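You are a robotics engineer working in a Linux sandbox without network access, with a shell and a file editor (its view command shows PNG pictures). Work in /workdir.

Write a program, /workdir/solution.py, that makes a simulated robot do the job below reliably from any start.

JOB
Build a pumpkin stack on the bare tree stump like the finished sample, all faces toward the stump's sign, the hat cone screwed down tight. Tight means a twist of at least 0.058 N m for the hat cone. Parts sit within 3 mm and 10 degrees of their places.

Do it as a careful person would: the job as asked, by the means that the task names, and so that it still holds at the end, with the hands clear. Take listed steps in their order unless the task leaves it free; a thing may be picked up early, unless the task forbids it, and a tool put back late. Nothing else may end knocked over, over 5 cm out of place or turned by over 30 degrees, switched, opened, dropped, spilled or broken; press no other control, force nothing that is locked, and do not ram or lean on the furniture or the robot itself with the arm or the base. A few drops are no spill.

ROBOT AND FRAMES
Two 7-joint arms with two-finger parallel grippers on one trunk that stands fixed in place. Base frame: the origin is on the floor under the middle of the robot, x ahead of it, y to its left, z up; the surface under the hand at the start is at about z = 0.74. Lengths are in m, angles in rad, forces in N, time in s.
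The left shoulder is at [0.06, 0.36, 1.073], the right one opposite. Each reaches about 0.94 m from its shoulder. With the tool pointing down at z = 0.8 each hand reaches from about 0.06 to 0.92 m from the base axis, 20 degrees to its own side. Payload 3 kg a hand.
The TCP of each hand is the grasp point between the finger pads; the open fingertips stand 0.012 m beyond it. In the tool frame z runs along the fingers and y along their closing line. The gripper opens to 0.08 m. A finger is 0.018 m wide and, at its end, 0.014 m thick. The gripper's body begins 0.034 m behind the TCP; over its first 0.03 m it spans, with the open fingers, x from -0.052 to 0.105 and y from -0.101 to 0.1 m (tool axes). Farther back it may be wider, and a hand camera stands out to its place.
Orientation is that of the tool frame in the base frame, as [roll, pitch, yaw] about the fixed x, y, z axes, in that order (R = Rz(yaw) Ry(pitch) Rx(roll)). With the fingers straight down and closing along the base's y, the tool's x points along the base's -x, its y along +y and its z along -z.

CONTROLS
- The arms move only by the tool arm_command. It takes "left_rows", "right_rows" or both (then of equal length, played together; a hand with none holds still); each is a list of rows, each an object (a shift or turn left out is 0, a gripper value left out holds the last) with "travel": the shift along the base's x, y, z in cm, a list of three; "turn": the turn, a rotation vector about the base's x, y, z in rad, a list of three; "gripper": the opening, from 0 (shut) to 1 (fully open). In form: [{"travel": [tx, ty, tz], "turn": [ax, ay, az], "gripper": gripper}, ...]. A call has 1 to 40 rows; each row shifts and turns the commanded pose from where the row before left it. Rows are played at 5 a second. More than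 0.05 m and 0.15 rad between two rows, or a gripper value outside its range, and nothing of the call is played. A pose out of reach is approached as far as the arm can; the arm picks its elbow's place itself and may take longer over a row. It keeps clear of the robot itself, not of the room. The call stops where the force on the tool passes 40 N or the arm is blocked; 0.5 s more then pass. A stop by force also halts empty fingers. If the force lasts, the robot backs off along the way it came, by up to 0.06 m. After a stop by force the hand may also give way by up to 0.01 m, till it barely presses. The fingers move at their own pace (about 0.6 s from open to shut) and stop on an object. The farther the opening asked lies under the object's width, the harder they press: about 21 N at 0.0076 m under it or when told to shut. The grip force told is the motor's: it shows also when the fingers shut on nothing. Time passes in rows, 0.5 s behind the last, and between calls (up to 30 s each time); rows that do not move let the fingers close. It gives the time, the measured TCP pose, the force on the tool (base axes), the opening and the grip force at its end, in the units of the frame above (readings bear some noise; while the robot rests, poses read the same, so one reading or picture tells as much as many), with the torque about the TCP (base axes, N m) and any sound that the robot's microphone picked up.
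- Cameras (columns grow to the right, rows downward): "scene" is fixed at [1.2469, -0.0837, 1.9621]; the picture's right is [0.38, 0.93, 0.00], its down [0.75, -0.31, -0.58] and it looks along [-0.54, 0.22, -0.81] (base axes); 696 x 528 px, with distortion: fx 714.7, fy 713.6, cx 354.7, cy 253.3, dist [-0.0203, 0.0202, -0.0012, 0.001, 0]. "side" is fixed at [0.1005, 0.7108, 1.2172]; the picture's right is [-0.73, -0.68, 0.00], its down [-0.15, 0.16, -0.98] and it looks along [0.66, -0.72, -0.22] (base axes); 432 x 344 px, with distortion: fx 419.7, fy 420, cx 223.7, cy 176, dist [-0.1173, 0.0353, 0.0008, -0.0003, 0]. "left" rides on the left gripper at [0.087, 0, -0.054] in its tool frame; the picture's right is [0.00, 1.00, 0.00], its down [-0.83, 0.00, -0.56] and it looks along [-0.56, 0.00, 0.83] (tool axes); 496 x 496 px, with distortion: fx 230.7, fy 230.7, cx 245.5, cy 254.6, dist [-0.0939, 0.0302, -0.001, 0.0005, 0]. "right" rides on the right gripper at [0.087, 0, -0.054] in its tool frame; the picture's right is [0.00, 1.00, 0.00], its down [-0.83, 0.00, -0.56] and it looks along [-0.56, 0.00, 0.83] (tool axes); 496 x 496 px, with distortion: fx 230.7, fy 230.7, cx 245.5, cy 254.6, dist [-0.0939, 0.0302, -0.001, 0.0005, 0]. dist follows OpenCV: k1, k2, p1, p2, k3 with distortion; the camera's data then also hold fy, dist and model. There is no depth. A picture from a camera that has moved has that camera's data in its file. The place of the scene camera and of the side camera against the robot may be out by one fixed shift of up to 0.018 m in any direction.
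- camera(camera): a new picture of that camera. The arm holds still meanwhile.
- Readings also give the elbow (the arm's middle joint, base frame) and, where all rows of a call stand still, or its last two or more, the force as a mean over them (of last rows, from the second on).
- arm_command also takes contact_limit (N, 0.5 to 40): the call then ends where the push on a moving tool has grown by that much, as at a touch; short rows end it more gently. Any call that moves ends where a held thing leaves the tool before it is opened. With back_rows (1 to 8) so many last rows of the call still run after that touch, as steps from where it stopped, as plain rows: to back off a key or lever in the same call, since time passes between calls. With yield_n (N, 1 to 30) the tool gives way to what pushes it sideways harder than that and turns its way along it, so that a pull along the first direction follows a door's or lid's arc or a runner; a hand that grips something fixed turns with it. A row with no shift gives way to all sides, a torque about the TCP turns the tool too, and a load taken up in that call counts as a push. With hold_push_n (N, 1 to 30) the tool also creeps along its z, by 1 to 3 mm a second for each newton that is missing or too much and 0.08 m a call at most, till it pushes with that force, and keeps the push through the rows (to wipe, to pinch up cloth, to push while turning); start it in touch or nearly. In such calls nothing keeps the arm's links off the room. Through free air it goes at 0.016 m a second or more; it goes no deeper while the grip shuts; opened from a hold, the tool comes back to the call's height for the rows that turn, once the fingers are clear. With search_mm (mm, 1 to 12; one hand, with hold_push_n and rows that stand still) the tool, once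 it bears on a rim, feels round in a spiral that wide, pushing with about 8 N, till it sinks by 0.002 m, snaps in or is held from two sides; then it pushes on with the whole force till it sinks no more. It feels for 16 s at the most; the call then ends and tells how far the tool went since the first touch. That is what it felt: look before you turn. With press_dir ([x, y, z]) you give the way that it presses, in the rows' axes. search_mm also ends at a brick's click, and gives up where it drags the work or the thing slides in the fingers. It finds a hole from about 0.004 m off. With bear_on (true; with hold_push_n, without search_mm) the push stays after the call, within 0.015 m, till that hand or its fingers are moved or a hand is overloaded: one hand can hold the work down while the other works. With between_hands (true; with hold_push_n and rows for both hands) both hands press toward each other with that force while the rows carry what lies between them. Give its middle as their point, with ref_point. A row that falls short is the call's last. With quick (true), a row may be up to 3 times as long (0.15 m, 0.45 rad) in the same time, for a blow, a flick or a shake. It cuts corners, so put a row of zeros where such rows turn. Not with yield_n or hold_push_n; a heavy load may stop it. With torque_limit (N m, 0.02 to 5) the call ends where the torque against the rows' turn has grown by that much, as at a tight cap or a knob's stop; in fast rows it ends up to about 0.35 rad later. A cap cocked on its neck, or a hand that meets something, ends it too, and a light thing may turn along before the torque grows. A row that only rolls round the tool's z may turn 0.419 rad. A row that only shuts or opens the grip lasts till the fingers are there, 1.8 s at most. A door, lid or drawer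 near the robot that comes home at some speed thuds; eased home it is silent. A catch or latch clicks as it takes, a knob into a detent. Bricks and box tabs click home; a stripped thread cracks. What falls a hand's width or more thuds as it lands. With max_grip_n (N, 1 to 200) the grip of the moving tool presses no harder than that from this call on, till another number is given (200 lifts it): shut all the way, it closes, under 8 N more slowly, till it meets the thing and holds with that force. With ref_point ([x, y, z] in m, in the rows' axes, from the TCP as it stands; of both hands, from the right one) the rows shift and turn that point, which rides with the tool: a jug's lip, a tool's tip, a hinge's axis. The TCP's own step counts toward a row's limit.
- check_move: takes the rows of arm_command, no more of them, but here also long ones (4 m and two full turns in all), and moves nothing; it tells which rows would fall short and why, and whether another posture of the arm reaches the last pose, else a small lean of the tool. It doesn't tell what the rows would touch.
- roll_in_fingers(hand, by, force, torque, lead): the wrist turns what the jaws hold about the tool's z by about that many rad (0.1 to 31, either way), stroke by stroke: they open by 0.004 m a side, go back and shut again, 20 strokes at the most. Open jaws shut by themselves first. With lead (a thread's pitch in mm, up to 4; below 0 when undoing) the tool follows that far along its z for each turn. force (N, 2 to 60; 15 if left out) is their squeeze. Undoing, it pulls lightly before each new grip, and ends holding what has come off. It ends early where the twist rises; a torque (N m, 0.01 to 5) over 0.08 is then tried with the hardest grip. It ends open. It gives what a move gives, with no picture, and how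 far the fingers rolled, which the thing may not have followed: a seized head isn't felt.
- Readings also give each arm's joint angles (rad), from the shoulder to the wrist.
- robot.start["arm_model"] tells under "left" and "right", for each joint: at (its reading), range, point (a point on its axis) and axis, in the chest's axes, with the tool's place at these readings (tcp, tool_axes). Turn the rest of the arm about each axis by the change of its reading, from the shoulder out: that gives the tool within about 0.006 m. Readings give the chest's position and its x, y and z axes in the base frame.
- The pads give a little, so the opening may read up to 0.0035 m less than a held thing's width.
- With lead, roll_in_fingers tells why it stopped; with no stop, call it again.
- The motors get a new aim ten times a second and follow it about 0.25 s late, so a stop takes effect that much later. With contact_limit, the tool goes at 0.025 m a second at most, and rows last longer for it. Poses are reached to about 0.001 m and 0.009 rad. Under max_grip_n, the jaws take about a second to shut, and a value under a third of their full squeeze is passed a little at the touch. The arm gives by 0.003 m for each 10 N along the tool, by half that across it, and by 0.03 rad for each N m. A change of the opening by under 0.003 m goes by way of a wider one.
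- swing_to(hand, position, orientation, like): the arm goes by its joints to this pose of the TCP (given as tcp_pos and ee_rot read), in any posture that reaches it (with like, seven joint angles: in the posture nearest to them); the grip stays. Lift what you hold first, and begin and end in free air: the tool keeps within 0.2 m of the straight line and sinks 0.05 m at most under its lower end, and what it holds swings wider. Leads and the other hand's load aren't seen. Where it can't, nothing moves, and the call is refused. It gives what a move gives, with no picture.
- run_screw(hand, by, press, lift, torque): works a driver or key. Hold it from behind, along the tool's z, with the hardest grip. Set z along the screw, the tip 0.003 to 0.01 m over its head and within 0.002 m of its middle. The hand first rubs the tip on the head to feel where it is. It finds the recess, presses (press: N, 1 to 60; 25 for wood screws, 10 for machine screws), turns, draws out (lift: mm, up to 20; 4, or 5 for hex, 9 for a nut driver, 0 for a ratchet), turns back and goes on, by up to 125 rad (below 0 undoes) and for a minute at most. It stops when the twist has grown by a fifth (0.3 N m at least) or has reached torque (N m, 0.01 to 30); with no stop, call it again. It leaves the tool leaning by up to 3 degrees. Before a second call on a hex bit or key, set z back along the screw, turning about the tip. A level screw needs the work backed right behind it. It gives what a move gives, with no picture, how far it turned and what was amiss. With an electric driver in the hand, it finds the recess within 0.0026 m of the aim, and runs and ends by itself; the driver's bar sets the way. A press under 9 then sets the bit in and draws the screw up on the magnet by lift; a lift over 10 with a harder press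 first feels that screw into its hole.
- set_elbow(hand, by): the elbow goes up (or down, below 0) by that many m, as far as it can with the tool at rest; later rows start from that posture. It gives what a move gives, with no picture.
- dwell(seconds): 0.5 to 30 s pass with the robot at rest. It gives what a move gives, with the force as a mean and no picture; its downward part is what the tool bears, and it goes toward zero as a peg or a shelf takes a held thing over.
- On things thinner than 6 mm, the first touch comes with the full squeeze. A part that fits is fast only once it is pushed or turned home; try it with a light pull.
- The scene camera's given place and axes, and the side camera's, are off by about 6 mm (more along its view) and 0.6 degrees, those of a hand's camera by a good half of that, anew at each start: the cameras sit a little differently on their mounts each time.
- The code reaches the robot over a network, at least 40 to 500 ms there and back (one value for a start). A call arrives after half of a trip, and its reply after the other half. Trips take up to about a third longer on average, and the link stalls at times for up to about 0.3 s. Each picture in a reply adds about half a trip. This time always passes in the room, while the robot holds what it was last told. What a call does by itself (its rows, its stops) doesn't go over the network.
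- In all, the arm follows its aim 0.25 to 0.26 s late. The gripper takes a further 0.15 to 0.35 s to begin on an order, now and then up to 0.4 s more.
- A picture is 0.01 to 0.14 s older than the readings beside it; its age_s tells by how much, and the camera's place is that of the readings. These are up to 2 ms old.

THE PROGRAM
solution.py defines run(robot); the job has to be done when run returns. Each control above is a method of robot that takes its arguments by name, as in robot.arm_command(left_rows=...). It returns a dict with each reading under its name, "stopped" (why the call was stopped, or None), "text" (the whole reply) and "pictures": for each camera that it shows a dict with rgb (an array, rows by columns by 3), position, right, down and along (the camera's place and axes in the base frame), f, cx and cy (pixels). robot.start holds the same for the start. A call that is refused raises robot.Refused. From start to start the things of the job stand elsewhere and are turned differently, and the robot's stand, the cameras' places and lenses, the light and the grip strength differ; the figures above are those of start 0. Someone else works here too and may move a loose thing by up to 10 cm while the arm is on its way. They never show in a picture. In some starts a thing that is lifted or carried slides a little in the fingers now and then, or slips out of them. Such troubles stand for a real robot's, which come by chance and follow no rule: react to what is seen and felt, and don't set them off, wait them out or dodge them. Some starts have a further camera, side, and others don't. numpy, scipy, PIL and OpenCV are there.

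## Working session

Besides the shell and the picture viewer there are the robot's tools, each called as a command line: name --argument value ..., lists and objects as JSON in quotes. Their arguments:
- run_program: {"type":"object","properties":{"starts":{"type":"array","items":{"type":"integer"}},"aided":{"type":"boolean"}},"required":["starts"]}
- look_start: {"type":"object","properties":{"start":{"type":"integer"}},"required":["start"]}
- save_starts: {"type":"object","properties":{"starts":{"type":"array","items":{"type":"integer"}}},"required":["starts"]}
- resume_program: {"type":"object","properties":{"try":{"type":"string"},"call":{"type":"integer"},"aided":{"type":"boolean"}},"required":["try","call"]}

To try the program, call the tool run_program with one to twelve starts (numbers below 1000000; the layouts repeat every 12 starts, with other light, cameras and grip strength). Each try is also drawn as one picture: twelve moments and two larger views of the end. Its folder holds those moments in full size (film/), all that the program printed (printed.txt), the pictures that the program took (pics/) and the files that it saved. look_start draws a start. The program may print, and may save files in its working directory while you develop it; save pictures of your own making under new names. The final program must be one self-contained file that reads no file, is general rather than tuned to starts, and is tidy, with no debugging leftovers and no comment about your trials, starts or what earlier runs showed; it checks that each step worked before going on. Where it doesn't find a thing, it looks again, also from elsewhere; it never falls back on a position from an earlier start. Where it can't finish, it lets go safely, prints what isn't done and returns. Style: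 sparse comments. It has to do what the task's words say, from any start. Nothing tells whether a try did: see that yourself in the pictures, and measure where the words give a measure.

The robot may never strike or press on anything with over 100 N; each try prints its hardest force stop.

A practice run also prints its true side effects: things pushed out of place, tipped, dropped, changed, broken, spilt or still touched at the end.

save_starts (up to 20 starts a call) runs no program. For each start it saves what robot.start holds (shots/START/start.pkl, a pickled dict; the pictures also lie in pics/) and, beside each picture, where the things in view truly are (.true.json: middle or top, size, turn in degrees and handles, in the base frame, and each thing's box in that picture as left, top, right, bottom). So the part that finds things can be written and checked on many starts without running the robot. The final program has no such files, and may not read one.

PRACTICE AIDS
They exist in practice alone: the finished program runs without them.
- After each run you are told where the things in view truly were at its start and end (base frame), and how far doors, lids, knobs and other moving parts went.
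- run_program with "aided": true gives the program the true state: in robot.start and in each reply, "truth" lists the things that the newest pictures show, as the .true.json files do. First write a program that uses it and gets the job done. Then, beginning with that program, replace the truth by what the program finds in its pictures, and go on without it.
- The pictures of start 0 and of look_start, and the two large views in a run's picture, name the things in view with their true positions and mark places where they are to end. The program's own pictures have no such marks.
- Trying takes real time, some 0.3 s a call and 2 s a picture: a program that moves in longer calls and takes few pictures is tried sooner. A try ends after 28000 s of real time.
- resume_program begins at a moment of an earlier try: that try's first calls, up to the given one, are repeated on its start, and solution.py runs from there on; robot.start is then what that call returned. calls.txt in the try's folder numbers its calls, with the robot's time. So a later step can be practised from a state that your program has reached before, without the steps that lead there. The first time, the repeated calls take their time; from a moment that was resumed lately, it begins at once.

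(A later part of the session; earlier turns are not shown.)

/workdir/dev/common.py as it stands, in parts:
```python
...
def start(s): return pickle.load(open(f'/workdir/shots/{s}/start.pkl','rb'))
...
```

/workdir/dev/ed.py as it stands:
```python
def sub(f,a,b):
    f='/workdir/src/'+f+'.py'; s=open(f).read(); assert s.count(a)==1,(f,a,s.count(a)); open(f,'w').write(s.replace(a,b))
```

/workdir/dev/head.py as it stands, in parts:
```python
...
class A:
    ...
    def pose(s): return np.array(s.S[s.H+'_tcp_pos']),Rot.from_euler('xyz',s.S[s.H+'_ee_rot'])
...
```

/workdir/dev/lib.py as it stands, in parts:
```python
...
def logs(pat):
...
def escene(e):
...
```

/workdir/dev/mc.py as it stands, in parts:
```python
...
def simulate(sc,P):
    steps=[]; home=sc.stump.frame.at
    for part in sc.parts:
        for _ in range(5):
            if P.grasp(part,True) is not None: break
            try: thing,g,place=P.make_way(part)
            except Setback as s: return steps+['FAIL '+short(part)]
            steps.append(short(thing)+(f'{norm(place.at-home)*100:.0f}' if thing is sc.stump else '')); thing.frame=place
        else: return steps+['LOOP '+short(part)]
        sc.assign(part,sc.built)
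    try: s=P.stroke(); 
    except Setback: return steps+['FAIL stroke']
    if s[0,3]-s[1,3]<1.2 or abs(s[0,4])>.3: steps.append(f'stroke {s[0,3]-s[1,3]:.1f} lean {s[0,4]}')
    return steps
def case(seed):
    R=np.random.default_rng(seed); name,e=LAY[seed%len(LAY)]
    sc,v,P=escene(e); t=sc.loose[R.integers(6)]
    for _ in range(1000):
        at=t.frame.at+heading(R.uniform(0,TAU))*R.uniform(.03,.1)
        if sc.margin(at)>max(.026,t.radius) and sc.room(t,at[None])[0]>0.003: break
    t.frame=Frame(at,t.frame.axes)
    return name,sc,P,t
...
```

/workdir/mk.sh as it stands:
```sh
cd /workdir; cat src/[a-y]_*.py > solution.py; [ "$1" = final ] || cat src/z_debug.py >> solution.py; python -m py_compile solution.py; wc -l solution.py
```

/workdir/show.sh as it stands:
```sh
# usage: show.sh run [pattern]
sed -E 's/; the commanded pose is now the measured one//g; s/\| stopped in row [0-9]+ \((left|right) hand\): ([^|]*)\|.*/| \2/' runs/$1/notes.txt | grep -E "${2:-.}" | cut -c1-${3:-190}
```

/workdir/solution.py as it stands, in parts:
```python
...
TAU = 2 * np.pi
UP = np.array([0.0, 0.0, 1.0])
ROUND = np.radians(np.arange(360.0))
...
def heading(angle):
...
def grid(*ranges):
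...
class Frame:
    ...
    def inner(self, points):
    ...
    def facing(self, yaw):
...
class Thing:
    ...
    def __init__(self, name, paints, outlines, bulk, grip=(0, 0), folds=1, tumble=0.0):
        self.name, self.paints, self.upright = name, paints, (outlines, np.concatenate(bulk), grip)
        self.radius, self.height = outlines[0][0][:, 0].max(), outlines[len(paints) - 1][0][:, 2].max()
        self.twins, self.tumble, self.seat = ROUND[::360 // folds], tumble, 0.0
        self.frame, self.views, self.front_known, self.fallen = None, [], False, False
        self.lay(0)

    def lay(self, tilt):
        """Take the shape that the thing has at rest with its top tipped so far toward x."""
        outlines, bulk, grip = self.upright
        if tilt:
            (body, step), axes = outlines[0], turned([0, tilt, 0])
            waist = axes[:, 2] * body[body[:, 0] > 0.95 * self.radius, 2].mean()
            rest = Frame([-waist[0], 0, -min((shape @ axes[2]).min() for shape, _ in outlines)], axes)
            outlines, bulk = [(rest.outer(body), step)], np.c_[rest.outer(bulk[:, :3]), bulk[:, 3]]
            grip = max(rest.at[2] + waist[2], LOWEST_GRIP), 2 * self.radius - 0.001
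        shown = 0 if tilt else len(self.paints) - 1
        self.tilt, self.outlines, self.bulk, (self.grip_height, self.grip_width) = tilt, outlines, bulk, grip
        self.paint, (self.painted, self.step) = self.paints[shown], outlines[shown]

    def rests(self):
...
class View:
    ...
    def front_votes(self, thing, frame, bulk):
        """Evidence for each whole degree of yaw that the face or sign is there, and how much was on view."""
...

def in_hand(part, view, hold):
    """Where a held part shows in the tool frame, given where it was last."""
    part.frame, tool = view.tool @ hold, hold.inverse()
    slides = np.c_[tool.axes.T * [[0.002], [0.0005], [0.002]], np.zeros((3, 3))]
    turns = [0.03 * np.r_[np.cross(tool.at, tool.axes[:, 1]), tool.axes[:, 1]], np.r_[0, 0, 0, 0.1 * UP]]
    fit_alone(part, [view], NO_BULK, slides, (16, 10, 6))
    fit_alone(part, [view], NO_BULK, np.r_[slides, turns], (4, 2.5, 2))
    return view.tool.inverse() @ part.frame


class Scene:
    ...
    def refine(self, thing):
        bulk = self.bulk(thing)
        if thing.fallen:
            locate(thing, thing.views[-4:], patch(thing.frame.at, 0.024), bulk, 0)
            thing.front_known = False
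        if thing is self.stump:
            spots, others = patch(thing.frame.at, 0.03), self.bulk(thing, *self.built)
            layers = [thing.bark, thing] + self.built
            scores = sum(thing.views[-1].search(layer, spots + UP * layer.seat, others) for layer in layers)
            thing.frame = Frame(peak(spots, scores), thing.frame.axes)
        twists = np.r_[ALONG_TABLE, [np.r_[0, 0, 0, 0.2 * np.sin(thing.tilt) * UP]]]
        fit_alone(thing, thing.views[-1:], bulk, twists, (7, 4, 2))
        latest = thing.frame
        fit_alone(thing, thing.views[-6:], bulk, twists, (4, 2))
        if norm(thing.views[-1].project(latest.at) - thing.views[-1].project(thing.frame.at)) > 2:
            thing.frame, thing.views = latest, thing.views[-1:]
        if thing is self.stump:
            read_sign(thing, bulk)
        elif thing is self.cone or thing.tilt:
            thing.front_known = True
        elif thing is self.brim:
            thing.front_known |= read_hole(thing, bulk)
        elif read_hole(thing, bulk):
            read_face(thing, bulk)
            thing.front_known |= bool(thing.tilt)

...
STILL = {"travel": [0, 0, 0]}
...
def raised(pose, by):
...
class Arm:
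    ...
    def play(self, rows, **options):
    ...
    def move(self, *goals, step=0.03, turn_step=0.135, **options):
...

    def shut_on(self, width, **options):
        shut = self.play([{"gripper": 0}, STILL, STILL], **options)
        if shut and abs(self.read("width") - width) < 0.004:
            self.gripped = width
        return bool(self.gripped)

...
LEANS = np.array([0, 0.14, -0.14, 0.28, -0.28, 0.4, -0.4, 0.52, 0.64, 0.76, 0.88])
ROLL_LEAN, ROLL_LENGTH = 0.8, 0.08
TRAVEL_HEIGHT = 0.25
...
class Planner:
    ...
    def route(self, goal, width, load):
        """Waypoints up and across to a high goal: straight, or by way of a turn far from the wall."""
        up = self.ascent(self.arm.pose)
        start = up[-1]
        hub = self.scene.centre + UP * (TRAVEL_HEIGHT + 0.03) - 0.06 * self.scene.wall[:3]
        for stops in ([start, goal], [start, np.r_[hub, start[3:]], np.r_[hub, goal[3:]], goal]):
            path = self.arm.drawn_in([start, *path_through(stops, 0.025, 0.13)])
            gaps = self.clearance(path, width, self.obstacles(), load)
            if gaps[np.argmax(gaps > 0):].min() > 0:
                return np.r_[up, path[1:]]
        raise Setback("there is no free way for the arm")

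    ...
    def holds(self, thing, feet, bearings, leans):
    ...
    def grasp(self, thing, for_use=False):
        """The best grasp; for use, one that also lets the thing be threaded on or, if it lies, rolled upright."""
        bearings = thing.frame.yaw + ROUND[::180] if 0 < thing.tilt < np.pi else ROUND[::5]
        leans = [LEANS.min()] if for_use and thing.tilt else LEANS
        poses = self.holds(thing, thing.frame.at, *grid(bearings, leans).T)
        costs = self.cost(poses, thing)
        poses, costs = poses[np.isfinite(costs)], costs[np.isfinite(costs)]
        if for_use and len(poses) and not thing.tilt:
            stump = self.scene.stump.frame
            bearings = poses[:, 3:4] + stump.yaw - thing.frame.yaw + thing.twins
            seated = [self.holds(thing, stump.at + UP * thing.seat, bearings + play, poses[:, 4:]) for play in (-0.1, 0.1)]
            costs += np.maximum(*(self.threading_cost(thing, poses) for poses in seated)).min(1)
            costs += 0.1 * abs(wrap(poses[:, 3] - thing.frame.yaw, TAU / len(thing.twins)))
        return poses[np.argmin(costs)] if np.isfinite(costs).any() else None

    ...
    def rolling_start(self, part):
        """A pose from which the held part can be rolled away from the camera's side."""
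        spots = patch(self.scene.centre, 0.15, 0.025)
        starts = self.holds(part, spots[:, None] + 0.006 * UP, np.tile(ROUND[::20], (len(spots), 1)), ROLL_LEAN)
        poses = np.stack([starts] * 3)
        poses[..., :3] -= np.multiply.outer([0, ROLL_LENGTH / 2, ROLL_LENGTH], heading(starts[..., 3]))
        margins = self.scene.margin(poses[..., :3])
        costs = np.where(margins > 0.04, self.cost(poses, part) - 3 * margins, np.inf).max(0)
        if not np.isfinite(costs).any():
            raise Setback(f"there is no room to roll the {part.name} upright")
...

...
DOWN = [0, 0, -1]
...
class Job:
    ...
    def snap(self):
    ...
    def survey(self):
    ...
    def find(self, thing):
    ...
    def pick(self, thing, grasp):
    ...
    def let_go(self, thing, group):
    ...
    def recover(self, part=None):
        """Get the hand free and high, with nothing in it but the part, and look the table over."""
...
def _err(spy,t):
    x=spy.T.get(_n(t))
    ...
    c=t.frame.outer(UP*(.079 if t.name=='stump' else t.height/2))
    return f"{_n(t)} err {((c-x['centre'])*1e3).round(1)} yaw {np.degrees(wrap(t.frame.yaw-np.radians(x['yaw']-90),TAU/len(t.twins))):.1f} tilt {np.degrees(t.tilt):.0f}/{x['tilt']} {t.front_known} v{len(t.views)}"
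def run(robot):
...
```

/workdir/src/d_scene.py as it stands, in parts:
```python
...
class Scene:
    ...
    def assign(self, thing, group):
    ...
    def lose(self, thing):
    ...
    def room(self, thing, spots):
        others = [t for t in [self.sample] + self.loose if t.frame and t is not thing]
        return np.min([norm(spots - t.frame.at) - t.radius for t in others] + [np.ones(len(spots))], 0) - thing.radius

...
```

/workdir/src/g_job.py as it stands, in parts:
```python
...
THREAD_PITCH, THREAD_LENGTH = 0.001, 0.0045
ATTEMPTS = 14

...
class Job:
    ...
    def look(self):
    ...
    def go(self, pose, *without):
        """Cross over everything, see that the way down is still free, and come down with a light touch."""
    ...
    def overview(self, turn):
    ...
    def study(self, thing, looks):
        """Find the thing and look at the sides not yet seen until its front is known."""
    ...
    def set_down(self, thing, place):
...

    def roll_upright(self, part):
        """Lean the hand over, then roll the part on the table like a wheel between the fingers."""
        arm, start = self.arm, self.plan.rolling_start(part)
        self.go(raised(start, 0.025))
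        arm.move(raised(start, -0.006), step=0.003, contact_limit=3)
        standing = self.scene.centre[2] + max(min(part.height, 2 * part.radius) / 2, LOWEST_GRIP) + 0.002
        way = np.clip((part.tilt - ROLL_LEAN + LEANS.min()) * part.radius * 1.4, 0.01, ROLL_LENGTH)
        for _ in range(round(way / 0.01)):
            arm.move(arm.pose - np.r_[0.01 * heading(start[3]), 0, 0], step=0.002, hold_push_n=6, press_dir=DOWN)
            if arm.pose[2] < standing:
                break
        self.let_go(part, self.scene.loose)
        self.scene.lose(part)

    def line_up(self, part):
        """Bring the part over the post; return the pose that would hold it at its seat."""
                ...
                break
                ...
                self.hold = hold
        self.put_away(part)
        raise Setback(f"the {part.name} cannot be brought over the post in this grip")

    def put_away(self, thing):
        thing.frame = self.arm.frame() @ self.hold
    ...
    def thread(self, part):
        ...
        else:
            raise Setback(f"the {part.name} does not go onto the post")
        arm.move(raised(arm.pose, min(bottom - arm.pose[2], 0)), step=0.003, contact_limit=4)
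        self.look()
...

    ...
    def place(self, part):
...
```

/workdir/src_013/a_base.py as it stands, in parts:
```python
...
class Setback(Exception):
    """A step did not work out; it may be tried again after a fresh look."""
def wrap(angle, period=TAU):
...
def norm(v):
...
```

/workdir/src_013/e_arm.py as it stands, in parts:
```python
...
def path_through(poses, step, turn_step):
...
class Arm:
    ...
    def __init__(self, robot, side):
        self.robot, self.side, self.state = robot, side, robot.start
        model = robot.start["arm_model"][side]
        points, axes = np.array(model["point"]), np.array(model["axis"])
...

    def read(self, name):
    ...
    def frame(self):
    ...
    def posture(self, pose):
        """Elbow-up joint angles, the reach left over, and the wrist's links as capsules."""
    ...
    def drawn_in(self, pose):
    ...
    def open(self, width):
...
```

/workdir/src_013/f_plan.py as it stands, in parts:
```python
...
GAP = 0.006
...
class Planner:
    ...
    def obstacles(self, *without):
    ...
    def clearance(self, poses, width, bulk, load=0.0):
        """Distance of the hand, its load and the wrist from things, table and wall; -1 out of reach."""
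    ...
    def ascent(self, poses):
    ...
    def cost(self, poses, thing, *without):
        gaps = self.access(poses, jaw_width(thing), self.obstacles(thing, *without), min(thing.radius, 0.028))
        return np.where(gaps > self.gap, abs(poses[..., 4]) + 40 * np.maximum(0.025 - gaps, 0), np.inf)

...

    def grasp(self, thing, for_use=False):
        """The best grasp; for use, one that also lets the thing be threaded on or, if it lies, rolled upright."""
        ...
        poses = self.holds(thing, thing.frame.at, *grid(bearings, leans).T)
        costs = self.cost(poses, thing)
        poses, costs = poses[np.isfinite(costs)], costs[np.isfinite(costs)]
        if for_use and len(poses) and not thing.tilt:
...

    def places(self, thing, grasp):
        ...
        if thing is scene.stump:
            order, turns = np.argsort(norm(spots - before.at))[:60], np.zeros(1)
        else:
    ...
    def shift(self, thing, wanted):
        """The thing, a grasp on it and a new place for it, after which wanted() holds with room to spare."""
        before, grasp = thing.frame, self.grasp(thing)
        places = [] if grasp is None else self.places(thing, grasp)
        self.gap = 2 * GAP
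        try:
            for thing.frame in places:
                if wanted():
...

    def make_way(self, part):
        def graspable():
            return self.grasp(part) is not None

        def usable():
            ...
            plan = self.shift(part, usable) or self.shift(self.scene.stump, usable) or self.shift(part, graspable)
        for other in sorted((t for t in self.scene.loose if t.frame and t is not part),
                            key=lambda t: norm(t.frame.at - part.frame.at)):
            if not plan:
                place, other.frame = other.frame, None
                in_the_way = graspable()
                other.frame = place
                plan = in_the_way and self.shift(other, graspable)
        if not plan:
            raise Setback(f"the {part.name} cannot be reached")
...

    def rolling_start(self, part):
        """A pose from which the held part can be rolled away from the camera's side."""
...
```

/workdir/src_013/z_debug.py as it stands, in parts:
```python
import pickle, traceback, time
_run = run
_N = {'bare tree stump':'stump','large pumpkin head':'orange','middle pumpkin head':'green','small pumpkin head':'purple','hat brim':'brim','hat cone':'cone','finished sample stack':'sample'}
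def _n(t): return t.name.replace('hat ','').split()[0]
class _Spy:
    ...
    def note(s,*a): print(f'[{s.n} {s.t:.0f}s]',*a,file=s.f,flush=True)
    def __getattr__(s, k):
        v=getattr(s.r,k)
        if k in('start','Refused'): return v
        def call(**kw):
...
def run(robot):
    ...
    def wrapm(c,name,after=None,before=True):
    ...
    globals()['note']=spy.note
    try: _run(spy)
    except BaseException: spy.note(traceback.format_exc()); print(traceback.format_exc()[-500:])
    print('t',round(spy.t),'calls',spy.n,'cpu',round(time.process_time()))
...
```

```bash
cd /workdir/dev; cat > e1.py <<'E'
from ed import *
sub('d_scene','''        return np.min([norm(spots - t.frame.at) - t.radius for t in others] + [np.ones(len(spots))], 0) - thing.radius''',
'''        return np.min([norm(spots - t.frame.at) - t.radius for t in others] + [np.ones(spots.shape[:-1])], 0) - thing.radius''')
sub('f_plan','''self.obstacles(thing, *without), min(thing.radius, 0.028))''','''self.obstacles(thing, *without), min(thing.radius, 0.028) - GAP)''')
sub('f_plan','''    def grasp(self, thing, for_use=False):''','''    def grasp(self, thing, *without, for_use=False):''')
sub('f_plan','''        costs = self.cost(poses, thing)
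        poses, costs''','''        costs = self.cost(poses, thing, *without)
        poses, costs''')
sub('f_plan','''            order, turns = np.argsort(norm(spots - before.at))[:60], np.zeros(1)''','''            spots = spots[scene.room(thing, np.linspace(before.at, spots, 12)[1:]).min(0) > 0.003]
            order, turns = np.argsort(norm(spots - before.at)), np.zeros(1)''')
sub('f_plan','''        self.gap = 2 * GAP
        try:
            for thing.frame in places:''','''        try:
            for self.gap, thing.frame in itertools.product((1.7 * GAP, GAP), places):''')
sub('f_plan','''after which wanted() holds with room to spare."""''','''after which wanted() holds, if possible with room to spare."""''')
sub('f_plan','''        def graspable():
            return self.grasp(part) is not None
''','''        def graspable(*without):
            return self.grasp(part, *without) is not None
''')
sub('f_plan','''        for other in sorted((t for t in self.scene.loose if t.frame and t is not part),
                            key=lambda t: norm(t.frame.at - part.frame.at)):
            if not plan:
                place, other.frame = other.frame, None
                in_the_way = graspable()
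                other.frame = place
                plan = in_the_way and self.shift(other, graspable)
''','''        others = [t for t in self.scene.parts + [self.scene.stump] if t in self.scene.loose and t.frame and t is not part]
        for first, *rest in [*itertools.permutations(others, 1), *itertools.permutations(others, 2)]:
            if not plan and graspable(first, *rest):
                plan = self.shift(first, lambda: graspable(*rest))
''')
E
python e1.py; sed -i 's/P.grasp(part,True)/P.grasp(part,for_use=True)/' mc.py; export OMP_NUM_THREADS=1 OPENBLAS_NUM_THREADS=1; (python mc.py '[32,40,55,62,67,72,120,136,144]' & python mc.py '[151,166,177,189,202,237,275,285]'; wait)
```

```text
151 012_start31 brim [0.807 0.212] wall 0.176 room 0.005 ['stump2'] 2s
166 013_start46 cone [ 0.696 -0.184] wall 0.157 room 0.008 [] 2s
32 012_start32 cone [0.812 0.377] wall 0.157 room 0.007 ['stump3'] 10s
177 012_start33 brim [0.851 0.385] wall 0.078 room 0.028 ['stump6'] 14s
40 013_start40 purple [0.903 0.174] wall 0.133 room 0.027 ['stump5', 'purple'] 10s
189 013_start45 green [0.766 0.163] wall 0.290 room 0.006 ['stump3'] 3s
202 012_start34 orange [ 0.502 -0.193] wall 0.348 room 0.004 [] 2s
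55 012_start31 cone [0.949 0.216] wall 0.071 room 0.089 ['stump9'] 5s
237 013_start45 brim [0.917 0.341] wall 0.058 room 0.107 ['stump8'] 5s
62 013_start38 green [ 0.523 -0.507] wall 0.275 room 0.004 [] 4s
67 013_start43 brim [0.876 0.318] wall 0.056 room 0.039 ['FAIL brim'] 1s
275 012_start35 orange [ 0.443 -0.237] wall 0.359 room 0.004 [] 2s
72 012_start24 cone [0.882 0.176] wall 0.204 room 0.003 ['stump3', 'green', 'green', 'green', 'green', 'LOOP orange'] 6s
120 012_start24 orange [0.947 0.234] wall 0.118 room 0.124 ['stump8'] 5s
136 013_start40 cone [0.937 0.251] wall 0.054 room 0.116 ['FAIL cone'] 1s
285 013_start45 brim [0.929 0.334] wall 0.055 room 0.121 ['stump6', 'stump7'] 13s
144 012_start24 orange [0.949 0.236] wall 0.114 room 0.127 ['green', 'green', 'green', 'green', 'green', 'LOOP orange'] 40s
```

```bash
cd /workdir/dev; cat > e1.py <<'E'
from ed import *
s=open('/workdir/src/f_plan.py').read()
a=s.index('    def make_way'); b=s.index('    def rolling_start')
s=s[:a]+'''    def graspable(self, thing, *without, for_use=False):
        return self.grasp(thing, *without, for_use=for_use) is not None

    def uncover(self, thing, depth=1):
        """A shift of another thing that helps to bring this one within reach."""
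        others = sorted((t for t in self.scene.loose if t.frame and t is not thing), key=lambda t: t.radius)
        for first, *rest in [*itertools.permutations(others, 1), *itertools.permutations(others, 2)]:
            if self.graspable(thing, first, *rest) and not self.graspable(thing, *rest):
                plan = self.shift(first, lambda: self.graspable(thing, *rest)) or depth and self.uncover(first, depth - 1)
                if plan:
                    return plan
        return None

    def make_way(self, part):
        def usable():
            return self.graspable(part, for_use=True)

        yaw = part.frame.yaw
        if not self.graspable(part):
            plan = self.uncover(part)
        elif not part.front_known:
            plan = self.shift(part, lambda: abs(wrap(part.frame.yaw - yaw)) > 1.5)
        else:
            plan = self.shift(part, usable) or self.shift(self.scene.stump, usable) or self.shift(part, lambda: True)
        if not plan:
            raise Setback(f"the {part.name} cannot be reached")
        return plan

'''+s[b:]
open('/workdir/src/f_plan.py','w').write(s)
E
python e1.py; sed -i 's/\[0\]>0.003: break/[0]>0.008: break/' mc.py; export OMP_NUM_THREADS=1 OPENBLAS_NUM_THREADS=1; (python mc.py 'range(300,450)' > m1.txt & python mc.py 'range(450,600)' > m2.txt; wait); cat m1.txt m2.txt | grep -E 'FAIL|LOOP|stroke'; cat m1.txt m2.txt | grep -oE "stump[0-9]+" | sort | uniq -c | tr '\n' ' '
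```

```text
393 012_start33 brim [0.861 0.404] wall 0.058 room 0.028 ['FAIL brim'] 1s
440 012_start32 stump [0.902 0.296] wall 0.148 room 0.064 ['orange', 'green', 'stroke 1.0 lean -0.4'] 3s
     17 stump1       1 stump11      13 stump2      38 stump3       3 stump4       3 stump5       4 stump6       2 stump7       1 stump8 
```

```bash
cd /workdir/dev; cat > e1.py <<'E'
from ed import *
from lib import *
s=start(0)
am={k:{a:np.asarray(b).tolist() for a,b in v.items()} if isinstance(v,dict) else v for k,v in s['arm_model'].items()}
sub('z_debug','''_run = run
''','''_run = run
_AM = '''+repr(am)+'''
''')
sub('z_debug','''        v=getattr(s.r,k)
''','''        v=getattr(s.r,k)
''')
sub('z_debug','''    try: _run(spy)
''','''    if robot.start['clock']>0:
        spy.start=dict(robot.start,arm_model=_AM,pictures=spy.camera(camera='scene')['pictures']); spy.start.setdefault('chest position',[0,0,1.073])
        def resumed(j,o):
            sc=j.scene
            for p in list(sc.parts):
                x=spy.T.get(_n(p))
                if x and x['centre'][2]>.925: sc.assign(p,sc.built); j.done.append(p)
                elif not x or x['tilt']>15: sc.lose(p); j.todo=p
            spy.note({k:(x['centre'],x['yaw'],x['tilt']) for k,x in spy.T.items()})
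            j.go(j.overview(0.1)); j.look()
            j.place(j.todo); raise Setback('test done')
        wrapm(Job,'survey',resumed,False)
    try: _run(spy)
''')
E
python e1.py; cd ..; for s in 14 15 16 17 19 23; do echo == $s; tail -3 runs/011_start$s/calls.txt | cut -c1-100; tail -4 runs/011_start$s/printed.txt | cut -c1-200; done; cat dev/x_drop.py | head -40
```

```text
== 14
52 190.2 s arm_command
53 190.6 s camera
54 193.4 s arm_command
a move was cut short (None)
{'stump': (0.959, 0), 'orange': (0.028, 90), 'green': (0.897, 0), 'purple': (0.9, 90), 'brim': (0.887, 0), 'cone': (1.129, 93), 'sample': (0.979, 0)}
Not done: a move was cut short (None)
t 193 calls 54
== 15
71 217.1 s camera
72 220.5 s arm_command
73 220.9 s camera
a move was cut short (None)
a move was cut short (None)
{'stump': (0.959, 0), 'orange': (0.028, 90), 'green': (0.024, 90), 'purple': (0.014, 0), 'brim': (0.887, 180), 'cone': (0.888, 112), 'sample': (0.979, 0)}
t 220 calls 73
== 16
79 226.0 s camera
80 229.3 s arm_command
81 229.5 s camera
a move was cut short (stopped in row 3 (left hand): the force on the tool passed its limit at 40 N (the readings are from after the stop); the commanded pose is now the measured one)
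a move was cut short (stopped in row 2 (left hand): the arm was blocked; the commanded pose is now the measured one)
{'stump': (0.959, 0), 'orange': (0.02, 0), 'green': (0.024, 90), 'purple': (0.76, 90), 'brim': (0.887, 180), 'cone': (1.135, 70), 'sample': (0.979, 0)}
t 229 calls 81
== 17
45 132.1 s arm_command
46 132.3 s camera
47 133.4 s arm_command
a move was cut short (None)
{'stump': (0.959, 0), 'orange': (0.02, 0), 'green': (0.897, 180), 'purple': (0.894, 0), 'brim': (0.887, 0), 'cone': (0.905, 0), 'sample': (0.979, 0)}
Not done: a move was cut short (None)
t 133 calls 47
== 19
68 224.3 s camera
69 227.8 s arm_command
70 228.2 s camera
a move was cut short (stopped in row 39 (left hand): the arm was blocked (hand on something outside); the commanded pose is now the measured one)
a move was cut short (stopped in row 39 (left hand): the arm was blocked (hand on something outside); the commanded pose is now the measured one)
{'stump': (0.959, 0), 'orange': (0.028, 90), 'green': (0.024, 90), 'purple': (0.014, 0), 'brim': (0.887, 180), 'cone': (1.134, 63), 'sample': (0.979, 0)}
t 228 calls 70
== 23
72 214.9 s camera
73 218.2 s arm_command
74 218.5 s camera
a move was cut short (None)
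a move was cut short (None)
{'stump': (0.959, 0), 'orange': (0.02, 0), 'green': (0.017, 180), 'purple': (0.02, 90), 'brim': (0.887, 180), 'cone': (1.133, 90), 'sample': (0.979, 0)}
t 218 calls 74


def _build(self):
    self.survey()
    scene, arm = self.scene, self.arm
    rng = np.random.default_rng(int(scene.centre[0] * 1e6))
    for part in scene.parts:
        try:
            self.find(part)
            grasp = self.plan.grasp(part)
            if grasp is None: continue
            self.pick(part, grasp)
            spots = scene.spots[scene.margin(scene.spots) > 0.07][::23]
            room = np.min([norm(spots - t.frame.at) - t.radius for t in [scene.sample] + scene.loose if t.frame], 0)
            for spot in spots[np.argsort(-room)]:
                lean = rng.uniform(1.3, 1.6) if part.name != 'brim' else 2.0
                pose = arm.unwind([*(spot + UP * (0.065 if part.name != 'brim' else 0.16)), bearing(spot - arm.shoulder), lean])
                if self.plan.access(pose[None], 0.08, self.plan.obstacles(), 0.028)[0] > 0.006: break
            else:
                pose = arm.drawn_in(arm.unwind([*(spots[np.argmax(room)] + UP * 0.13), bearing(spot - arm.shoulder) + np.pi, -1.5]))
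            self.go(pose)
            arm.grip(0.08)
            scene.held.pop(); scene.loose.append(part); part.frame = Frame([*pose[:2], scene.centre[2]])
            self.go(self.overview(rng.uniform(-1, 1)))
            self.snap()
        except Setback as e:
            print(e); self.recover()
    T = {_N[x['name']]: x for x in self.robot.camera(camera='scene')['truth'] if x['name'] in _N}
    print({k: (x['centre'][2], x['tilt']) for k, x in T.items()})
    for part in scene.parts:
        if part.name in T:
            part.frame = Frame([*T[part.name]['centre'][:2], scene.centre[2]])
    self.look = self.snap
    for part in scene.parts:
        if part.name in T and T[part.name]['tilt'] > 20 and T[part.name]['centre'][2] > 0.87:
            for b in (0, 3):
                self.look_at(part, [b - 0.5, b, b + 0.5], np.ones(3))
    for t in (0, 1.3):
        self.go(self.overview(t)); self.snap()
Job.build = _build
```

```bash
cd /workdir; cat > dev/x_roll.py <<'E'


def _build(self):
    self.survey()
    scene, arm, spy = self.scene, self.arm, self.robot
    def show(*a):
        self.snap(); x = spy.T[_n(part)]
        note('   R', *a, 'tilt', x['tilt'], 'tcp z %.4f' % (arm.frame().at[2] - .88), 'in hand', (arm.frame().inner(np.array(x['centre'])) * 1e3).round(1), 'w', arm.read('width'), arm.read('grasp_force'), arm.read('force'))
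    for part in [scene.parts[k] for k in (0, 2, 3, 4)]:
        try:
            self.find(part)
            poses = self.plan.holds(part, part.frame.at, ROUND[::5], -0.4); costs = self.plan.cost(poses, part)
            grasp = poses[np.argmin(costs)] if np.isfinite(costs).any() else self.plan.grasp(part)
            if grasp is None: continue
            self.pick(part, grasp)
            show('picked', grasp[4])
            start = self.plan.rolling_start(part)
            self.go(raised(start, 0.025))
            arm.move(raised(start, -0.006), step=0.003, contact_limit=3)
            show('down')
            for grip, push in ((200, 5), (200, 10), (10, 5), (6, 4), (6, 4)):
                arm.play([{"gripper": 0}, STILL, STILL], max_grip_n=grip)
                arm.move(arm.pose - np.r_[0.012 * heading(start[3]), 0, 0], step=0.002, hold_push_n=push, press_dir=DOWN)
                show(grip, push)
            arm.play([{"gripper": 0}, STILL], max_grip_n=200)
            self.let_go(part, scene.loose)
            self.go(self.overview(0.1)); show('after')
            part.frame = Frame([*spy.T[_n(part)]['centre'][:2], scene.centre[2]])
        except Setback as e:
            print(e); self.recover()
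Job.build = _build
E
bash mk.sh; cat dev/x_roll.py >> solution.py
```

```text
1418 solution.py
```

run_program --starts '[2,5]' --aided true

```text
start 2: the program ran to its end; ended at 122 s after 55 calls; force stops 0; side effects: none; picture: runs/014_start2/film.png
truly, at the start (base frame, m): bare tree stump middle [0.481, -0.368, 0.959], turned -122.0 degrees; large pumpkin head middle [0.592, -0.214, 0.9], turned 106.0 degrees; middle pumpkin head middle [0.464, -0.477, 0.897], turned -179.0 degrees; small pumpkin head middle [0.659, -0.393, 0.894], turned 174.0 degrees; hat brim middle [0.467, -0.215, 0.887], turned 146.0 degrees; hat cone middle [0.552, -0.475, 0.905], turned -179.0 degrees; notebook middle [0.585, 0.1, 0.886], turned 90.0 degrees; finished sample stack middle [0.705, -0.275, 0.979], turned -90.0 degrees
truly, at the end (base frame, m): bare tree stump middle [0.481, -0.368, 0.959], turned -122.0 degrees; large pumpkin head middle [0.592, -0.214, 0.9], turned 106.0 degrees; middle pumpkin head middle [0.464, -0.477, 0.897], turned -179.0 degrees; small pumpkin head middle [0.671, -0.505, 0.894], turned -44.0 degrees; hat brim middle [0.467, -0.215, 0.887], turned 146.0 degrees; hat cone middle [0.552, -0.475, 0.905], turned -179.0 degrees; finished sample stack middle [0.705, -0.275, 0.979], turned -90.0 degrees; top white drawer tower drawer middle [0.577, -0.35, 0.729], slid to 0.0 (shut 0.0, open 0.304)
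truly, parts that move: top white drawer tower drawer slides from 0 (shut) to 304 (open) mm: 0 at the start, 0 to 0 on the way, 0 at the end; top drawer slides from 0 (shut) to 304 (open) mm: 0 at the start, 0 to 0 on the way, 0 at the end; second white drawer tower drawer slides from 0 (shut) to 304 (open) mm: 0 at the start, 0 to 0 on the way, 0 at the end
the orange pumpkin lies otherwise than it seemed
there is no free way for the arm
Not done: orange pumpkin, green pumpkin, purple pumpkin, hat brim, hat cone (there is no free way for the arm).
The hand could not withdraw fully: there is no free way for the arm.
t 122 calls 55 cpu 8

start 5: the program ran to its end; ended at 91 s after 45 calls; force stops 0; side effects: none; picture: runs/014_start5/film.png
truly, at the start (base frame, m): bare tree stump middle [0.541, -0.318, 0.959], turned -81.0 degrees; large pumpkin head middle [0.577, -0.169, 0.9], turned -65.0 degrees; middle pumpkin head middle [0.45, -0.433, 0.897], turned -32.0 degrees; small pumpkin head middle [0.451, -0.171, 0.894], turned 180.0 degrees; hat brim middle [0.57, -0.428, 0.887], turned -72.0 degrees; hat cone middle [0.443, -0.231, 0.905], turned -36.0 degrees; notebook middle [0.585, 0.15, 0.886], turned 90.0 degrees
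truly, at the end (base frame, m): bare tree stump middle [0.541, -0.318, 0.959], turned -81.0 degrees; large pumpkin head middle [0.554, -0.112, 0.908], turned 18.0 degrees; middle pumpkin head middle [0.45, -0.433, 0.897], turned -32.0 degrees; small pumpkin head middle [0.451, -0.171, 0.894], turned 180.0 degrees; hat brim middle [0.57, -0.428, 0.887], turned -72.0 degrees; hat cone middle [0.443, -0.231, 0.905], turned -36.0 degrees; finished sample stack middle [0.705, -0.225, 0.979], turned -90.0 degrees; notebook middle [0.585, 0.15, 0.886], turned 90.0 degrees; top white drawer tower drawer middle [0.577, -0.3, 0.729], slid to 0.0 (shut 0.0, open 0.304)
truly, parts that move: top white drawer tower drawer slides from 0 (shut) to 304 (open) mm: 0 at the start, 0 to 0 on the way, 0 at the end; top drawer slides from 0 (shut) to 304 (open) mm: 0 at the start, 0 to 0 on the way, 0 at the end; second white drawer tower drawer slides from 0 (shut) to 304 (open) mm: 0 at the start, 0 to 0 on the way, 0 at the end
there is no free way for the arm
Not done: orange pumpkin, green pumpkin, purple pumpkin, hat brim, hat cone (there is no free way for the arm).
The hand could not withdraw fully: there is no free way for the arm.
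t 91 calls 45 cpu 8
```

```bash
cd /workdir; bash show.sh 014_start2 ' R |SETB|pick|orange err|look|recov' 170; echo; bash show.sh 014_start5 ' R |SETB|pick|look|recov' 170; python calls.py 014_start5 39 45
```

```text
[8 18s]      orange err [1.5 0.1 0.3] yaw -16.0 tilt 0/0 False v3
[8 18s] pick orange pumpkin [ 0.5935 -0.2139  0.9023  2.1817 -0.4   ]
[10 27s]   look [ 0.59 -0.21  1.13  2.18 -0.4 ] 
[13 36s]   look [ 0.59 -0.21  0.95  2.18 -0.4 ] 
[13 36s]      orange err [ 0.2 -0.7  0.3] yaw 1.6 tilt 0/0 False v5
[13 36s] SETBACK the orange pumpkin lies otherwise than it seemed
[13 36s] recover
[16 43s]   look [ 0.54 -0.33  1.21  3.31  0.25] 
[16 43s] pick purple pumpkin [ 0.6595 -0.3936  0.8981  4.1888 -0.4   ]
[19 48s]   look [ 0.66 -0.39  1.13  4.19 -0.4 ] 
[22 58s]   look [ 0.66 -0.39  0.95  4.19 -0.4 ] 
[28 66s]    R picked -0.4 tilt 0 tcp z 0.0183 in hand [ 0.9 -0.6  3.2] w 0.0388 41.6 [ 0.1 -0.4  0.3]
[31 81s]   look [ 0.69 -0.42  1.13  1.39  0.8 ] purple err [ 0.1 -1.2  0.7] yaw 43.2 tilt 0/68 True v0 w 0.0388 hold [0.0063 0.     0.0157] 
[35 95s]    R down tilt 69 tcp z 0.0222 in hand [1.2 0.2 3. ] w 0.0388 41.8 [ 0.  -0.5  0.2]
[38 98s]    R 200 5 tilt 69 tcp z 0.0222 in hand [1.3 0.2 3.1] w 0.0388 41.7 [0.4 2.8 5.8]
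[41 102s]    R 200 10 tilt 69 tcp z 0.0218 in hand [ 0.9 -0.4  3.5] w 0.0388 42.3 [ 0.   5.2 10.9]
[44 105s]    R 10 5 tilt 91 tcp z 0.0200 in hand [ 2.8 -0.   2.9] w 0.0393 10.8 [-0.9  2.6  4.9]
[47 109s]    R 6 4 tilt 113 tcp z 0.0168 in hand [5.8 0.1 1.3] w 0.0391 2.7 [ 0.2 -0.2  2.9]
[50 112s]    R 6 4 tilt 132 tcp z 0.0148 in hand [ 7.1  0.2 -0.2] w 0.0391 3.0 [-1.4  1.6  6. ]
[53 119s] SETBACK there is no free way for the arm
[53 119s] recover
[54 120s] SETBACK there is no free way for the arm
[55 122s] SETBACK there is no free way for the arm

[8 17s] pick orange pumpkin [ 0.5778 -0.1693  0.9026  2.2689 -0.4   ]
[10 27s]   look [ 0.58 -0.17  1.13  2.27 -0.4 ] 
[13 36s]   look [ 0.58 -0.17  0.95  2.27 -0.4 ] 
[19 44s]    R picked -0.4 tilt 0 tcp z 0.0224 in hand [ 1.3 -0.2  2. ] w 0.0541 30.0 [ 1.   0.4 -0.4]
[21 52s]   look [ 0.51 -0.15  1.13  3.84  0.8 ] orange err [-0.2  0.1 -0. ] yaw 29.7 tilt 0/69 True v0 w 0.0541 hold [ 0.0086 -0.      0.0201] 
[25 64s]    R down tilt 69 tcp z 0.0296 in hand [ 0.2 -0.3  2.5] w 0.0541 30.1 [-0.4  0.5 -0.3]
[28 67s]    R 200 5 tilt 69 tcp z 0.0294 in hand [ 0.7 -0.   2.8] w 0.0541 30.1 [-0.4 -0.1  3.2]
[31 71s]    R 200 10 tilt 69 tcp z 0.0293 in hand [1.  0.  2.9] w 0.0541 29.5 [-2.1 -1.4 11.4]
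[34 74s]    R 10 5 tilt 69 tcp z 0.0294 in hand [0.7 0.7 2.7] w 0.0543 9.9 [0.4 0.4 3.9]
[37 78s]    R 6 4 tilt 69 tcp z 0.0286 in hand [ 1.2 -0.   2.1] w 0.0544 5.8 [ 0.7 -1.2  1.8]
[40 81s]    R 6 4 tilt 70 tcp z 0.0280 in hand [ 1.7 -0.3  1.8] w 0.0542 5.7 [-0.5 -0.8  3.8]
[43 88s] SETBACK there is no free way for the arm
[43 88s] recover
[44 89s] SETBACK there is no free way for the arm
[45 91s] SETBACK there is no free way for the arm
39 81.2 8 [9.2 7.7 0. ] [ 0.001  0.001 -0.   ] [] ['hold_p', 'press_'] [0.5567, -0.1082, 0.908] [-3.14, -0.803, -2.447] 0.0542 [-0.5, -0.8, 3.8] 0.0 
40 pic []
41 82.8 2 [0 0 0] [0 0 0] [0] ['max_gr'] [0.5568, -0.1081, 0.908] [-3.142, -0.803, -2.447] 0.0537 [-0.3, -1.0, 3.1] -0.01 
42 84.3 3 [0 0 0] [0 0 0] [0.98] [] [0.5568, -0.108, 0.907] [-3.142, -0.803, -2.447] 0.0787 [0.3, -0.8, -0.7] -0.03 
43 87.9 15 [  0.    0.  223.2] [-0. -0. -0.] [] [] [0.5545, -0.1084, 1.1318] [-3.142, -0.803, -2.447] 0.0787 [0.4, 0.8, 1.1] 0.0 
44 89.1 3 [0 0 0] [0 0 0] [1.0] [] [0.5544, -0.1083, 1.1316] [-3.142, -0.803, -2.447] 0.0787 [-0.1, -0.1, 0.0] -0.01 
45 90.9 6 [0. 0. 0.] [-0. -0. -0.] [] [] [0.5544, -0.1083, 1.1316] [-3.142, -0.803, -2.447] 0.0787 [0.8, -0.1, 0.1] -0.01 
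```

```bash
cd /workdir/dev; cat > t16.py <<'E'
from lib import *
for name,L in logs('014*'):
    e=dict([e for e in L if 'frames' in e][-1]); e['state']=L[-1]['r']; e['held']=[]
    sc,v,P=escene(e); arm=P.arm
    j=Job.__new__(Job); j.scene=sc; j.arm=arm
    goal=j.overview(0.1); start=P.ascent(arm.pose)[-1]
    print(name,arm.read('joint angles'),arm.limits.T.round(2))
    path=arm.drawn_in([start,*path_through([start,goal],.025,.13)])
    for p,g,q in zip(path,P.clearance(path,.08,P.obstacles()),arm.posture(path)[0]): print(p.round(2),g.round(3),q.round(2))
E
python t16.py
```

```text
014_start2 [-0.885  0.342  0.552  1.618  0.616  1.419  1.25 ] [[-2.86 -1.73 -2.86  0.1  -2.86 -0.58 -3.65]
 [ 2.86  1.73  2.86  3.04  2.86  3.12  2.08]]
[ 0.68 -0.48  1.13  1.39  0.8 ] 0.024 [-0.42  0.3   0.    1.6   0.77  1.5   1.17]
[ 0.67 -0.47  1.14  1.51  0.76] 0.025 [-0.4   0.31  0.    1.56  0.71  1.58  1.12]
[ 0.66 -0.46  1.14  1.63  0.73] 0.009 [-0.38  0.32  0.    1.52  0.65  1.65  1.06]
[ 0.65 -0.45  1.15  1.75  0.7 ] -0.002 [-0.36  0.33  0.    1.48  0.59  1.71  1.  ]
[ 0.64 -0.44  1.15  1.87  0.66] -0.009 [-0.33  0.32  0.    1.45  0.53  1.76  0.94]
[ 0.63 -0.43  1.16  1.99  0.63] -0.005 [-0.3   0.32  0.    1.43  0.47  1.81  0.86]
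[ 0.63 -0.42  1.16  2.11  0.59] 0.012 [-0.27  0.31  0.    1.42  0.41  1.84  0.79]
[ 0.62 -0.41  1.17  2.23  0.56] 0.03 [-0.24  0.29  0.    1.43  0.35  1.86  0.7 ]
[ 0.61 -0.4   1.17  2.35  0.52] 0.034 [-0.2   0.27  0.    1.44  0.3   1.87  0.62]
[ 0.6  -0.39  1.18  2.47  0.49] 0.041 [-0.16  0.24  0.    1.46  0.24  1.87  0.53]
[ 0.59 -0.38  1.18  2.59  0.46] 0.053 [-0.13  0.2   0.    1.49  0.19  1.87  0.44]
[ 0.59 -0.38  1.19  2.71  0.42] 0.066 [-0.09  0.16  0.    1.52  0.14  1.85  0.35]
[ 0.58 -0.37  1.19  2.83  0.39] 0.077 [-0.05  0.12  0.    1.56  0.1   1.83  0.27]
[ 0.57 -0.36  1.2   2.95  0.35] 0.089 [-0.02  0.08  0.    1.61  0.06  1.81  0.18]
[ 0.56 -0.35  1.2   3.07  0.32] 0.103 [0.02 0.03 0.   1.65 0.03 1.78 0.09]
[ 0.55 -0.34  1.21  3.19  0.28] 0.119 [ 0.05 -0.02  0.    1.7  -0.    1.74 -0.  ]
[ 0.55 -0.33  1.21  3.31  0.25] 0.124 [ 0.08 -0.07  0.    1.75 -0.02  1.71 -0.09]
014_start5 [ 0.206  0.675  0.548  1.014 -0.363  2.334 -0.042] [[-2.86 -1.73 -2.86  0.1  -2.86 -0.58 -3.65]
 [ 2.86  1.73  2.86  3.04  2.86  3.12  2.08]]
[ 0.55 -0.11  1.13  3.84  0.8 ] 0.031 [ 0.53  0.61  0.    1.03 -0.16  2.29 -0.22]
[ 0.55 -0.13  1.14  3.78  0.73] 0.017 [ 0.49  0.5   0.    1.17 -0.13  2.19 -0.19]
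[ 0.55 -0.15  1.15  3.73  0.66] 0.002 [ 0.44  0.4   0.    1.29 -0.1   2.11 -0.17]
[ 0.55 -0.17  1.16  3.68  0.6 ] -0.001 [ 0.4   0.31  0.    1.38 -0.08  2.03 -0.15]
[ 0.55 -0.19  1.17  3.62  0.53] 0.003 [ 0.36  0.23  0.    1.47 -0.07  1.96 -0.13]
[ 0.55 -0.21  1.18  3.57  0.46] 0.014 [ 0.31  0.15  0.    1.54 -0.05  1.9  -0.12]
[ 0.55 -0.24  1.19  3.51  0.39] 0.032 [ 0.27  0.08  0.    1.61 -0.04  1.83 -0.11]
[ 0.55 -0.26  1.2   3.46  0.32] 0.052 [ 0.22  0.02  0.    1.67 -0.03  1.77 -0.1 ]
[ 0.55 -0.28  1.21  3.41  0.25] 0.074 [ 0.18 -0.05  0.    1.73 -0.02  1.71 -0.09]
```

```bash
cd /workdir/dev; cat > e1.py <<'E'
from ed import *
sub('b_things','''        outlines, bulk, grip = self.upright
        if tilt:''','''        (outlines, bulk, grip), rest = self.upright, Frame(0 * UP)
        if tilt:''')
sub('b_things','''        self.paint, (self.painted, self.step) = self.paints[shown], outlines[shown]
''','''        self.rest, self.paint, (self.painted, self.step) = rest, self.paints[shown], outlines[shown]
''')
sub('b_things','''        self.frame, self.views, self.front_known, self.fallen = None, [], False, False
''','''        self.frame, self.views, self.front_known, self.top_known, self.fallen = None, [], False, True, False
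''')
sub('d_scene','''def in_hand(part''','''def read_top(pumpkin, bulk):
    """Tell a lying pumpkin's top from its foot by its face, if that shows."""
    ways = [pumpkin.frame, pumpkin.frame.facing(pumpkin.frame.yaw + np.pi)]
    votes = [sum(view.front_votes(pumpkin, way @ pumpkin.rest, bulk)[0] for view in pumpkin.views).max() for way in ways]
    pumpkin.frame, pumpkin.top_known = ways[np.argmax(votes)], max(votes) > max(0.1, 1.5 * min(votes))


def in_hand(part''')
sub('d_scene','''        elif thing is self.cone or thing.tilt:
            thing.front_known = True
''','''        elif thing is self.cone or thing.tilt:
            thing.front_known = True
            if isinstance(thing, Pumpkin):
                read_top(thing, bulk)
''')
sub('f_plan','''        for stops in ([start, goal], [start, np.r_[hub, start[3:]], np.r_[hub, goal[3:]], goal]):
            path =''','''        for lift, detour in itertools.product((0, 0.05), ([], [np.r_[hub, start[3:]], np.r_[hub, goal[3:]]])):
            stops = [start, *raised(np.array([start, *detour, goal]), lift), goal]
            path =''')
sub('f_plan','''        bearings = thing.frame.yaw + ROUND[::180] if 0 < thing.tilt < np.pi else ROUND[::5]
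        leans = [LEANS.min()] if for_use and thing.tilt else LEANS
        poses = self.holds(thing, thing.frame.at, *grid(bearings, leans).T)
        costs = self.cost(poses, thing, *without)
''','''        leans = [LEANS.min()] if for_use and thing.tilt else LEANS
        poses = self.holds(thing, thing.frame.at, *grid(ROUND[::5], leans).T)
        costs = self.cost(poses, thing, *without)
        if 0 < thing.tilt < np.pi:
            skew = abs(wrap(poses[:, 3] - thing.frame.yaw, TAU if for_use and thing.top_known else np.pi))
            costs += np.where(skew < (0.55 if isinstance(thing, Pumpkin) else 0.15), 3 * skew, np.inf)
''')
sub('f_plan','''ROLL_LEAN, ROLL_LENGTH = 0.8, 0.08''','''ROLL_LEAN, ROLL_LENGTH = 0.85, 0.07''')
sub('f_plan','''spots[:, None] + 0.006 * UP, np.tile''','''spots[:, None] + 0.008 * UP, np.tile''')
sub('e_arm','''    def shut_on(self, width, **options):
        shut = self.play([{"gripper": 0}, STILL, STILL], **options)
        if shut and abs''','''    def squeeze(self, force=200):
        return self.play([{"gripper": 0}, STILL, STILL], max_grip_n=force)

    def shut_on(self, width):
        if self.squeeze() and abs''')
s=open('/workdir/src/g_job.py').read()
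a=s.index('    def roll_upright'); b=s.index('    def line_up')
s=s[:a]+'''    def roll_upright(self, part):
        """Lean the hand over; for the rest, roll the part on the table like a wheel between the fingers."""
        arm, start = self.arm, self.plan.rolling_start(part)
        rest = part.tilt - (ROLL_LEAN - arm.pose[4]) - 0.4
        self.go(raised(start, 0.025))
        arm.move(raised(start, -0.012), step=0.003, contact_limit=3)
        if rest > 0:
            arm.squeeze(7)
            way = 1.2 * rest * part.radius * heading(start[3])
            arm.move(arm.pose - np.r_[way, 0, 0], step=0.002, hold_push_n=5, press_dir=DOWN)
        self.let_go(part, self.scene.loose)
        self.scene.lose(part)

'''+s[b:]
open('/workdir/src/g_job.py','w').write(s)
sub('g_job','''        else:
            raise Setback(f"the {part.name} does not go onto the post")''','''        else:
            self.put_away(part)
            scene.lose(part)
            raise Setback(f"the {part.name} does not go onto the post")''')
sub('g_job','ATTEMPTS = 14','ATTEMPTS = 18')
sub('z_debug','''{t.front_known} v{len(t.views)}"''','''{t.front_known} {t.top_known if t.tilt else ''} v{len(t.views)}"''')
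E
python e1.py; cd ..; cat > dev/x_roll.py <<'E'


def _build(self):
    self.survey()
    scene, arm, spy = self.scene, self.arm, self.robot
    def show(*a):
        self.snap(); x = spy.T[_n(part)]
        note('   R', _n(part), *a, 'tilt', x['tilt'], 'tcp z %.4f' % (arm.frame().at[2] - .88), 'in hand', (arm.frame().inner(np.array(x['centre'])) * 1e3).round(1), 'w', arm.read('width'), arm.read('grasp_force'), arm.read('force'))
        return x['tilt']
    lg = self.let_go
    def let_go(*a):
        show('before release'); lg(*a)
    self.let_go = let_go
    for part in [scene.parts[k] for k in (4, 3, int(self.robot.start['left_tcp_pos'][0] * 1e4) % 3)]:
        try:
            self.study(part, 3)
            poses = self.plan.holds(part, part.frame.at, ROUND[::5], -0.4); costs = self.plan.cost(poses, part)
            grasp = poses[np.argmin(costs)] if np.isfinite(costs).any() else self.plan.grasp(part)
            if grasp is None: continue
            self.pick(part, grasp)
            part.tilt = np.pi if part is scene.brim else 1.5
            self.roll_upright(part)
            part.tilt = 0
            for k in range(6):
                self.go(self.overview(-0.6)); self.look()
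                self.study(part, 4)
                t = show('studied', round(np.degrees(part.tilt)), part.front_known, part.top_known)
                if not part.tilt and part.front_known: break
                grasp = self.plan.grasp(part, for_use=True) if part.front_known else None
                if grasp is None:
                    thing, grasp, place = self.plan.make_way(part)
                    self.pick(thing, grasp)
                    self.set_down(thing, place)
                else:
                    self.pick(part, grasp)
                    show('picked')
                    self.roll_upright(part)
        except Setback as e:
            print(e); self.recover()
Job.build = _build
E
bash mk.sh; cat dev/x_roll.py >> solution.py
```

```text
1433 solution.py
```

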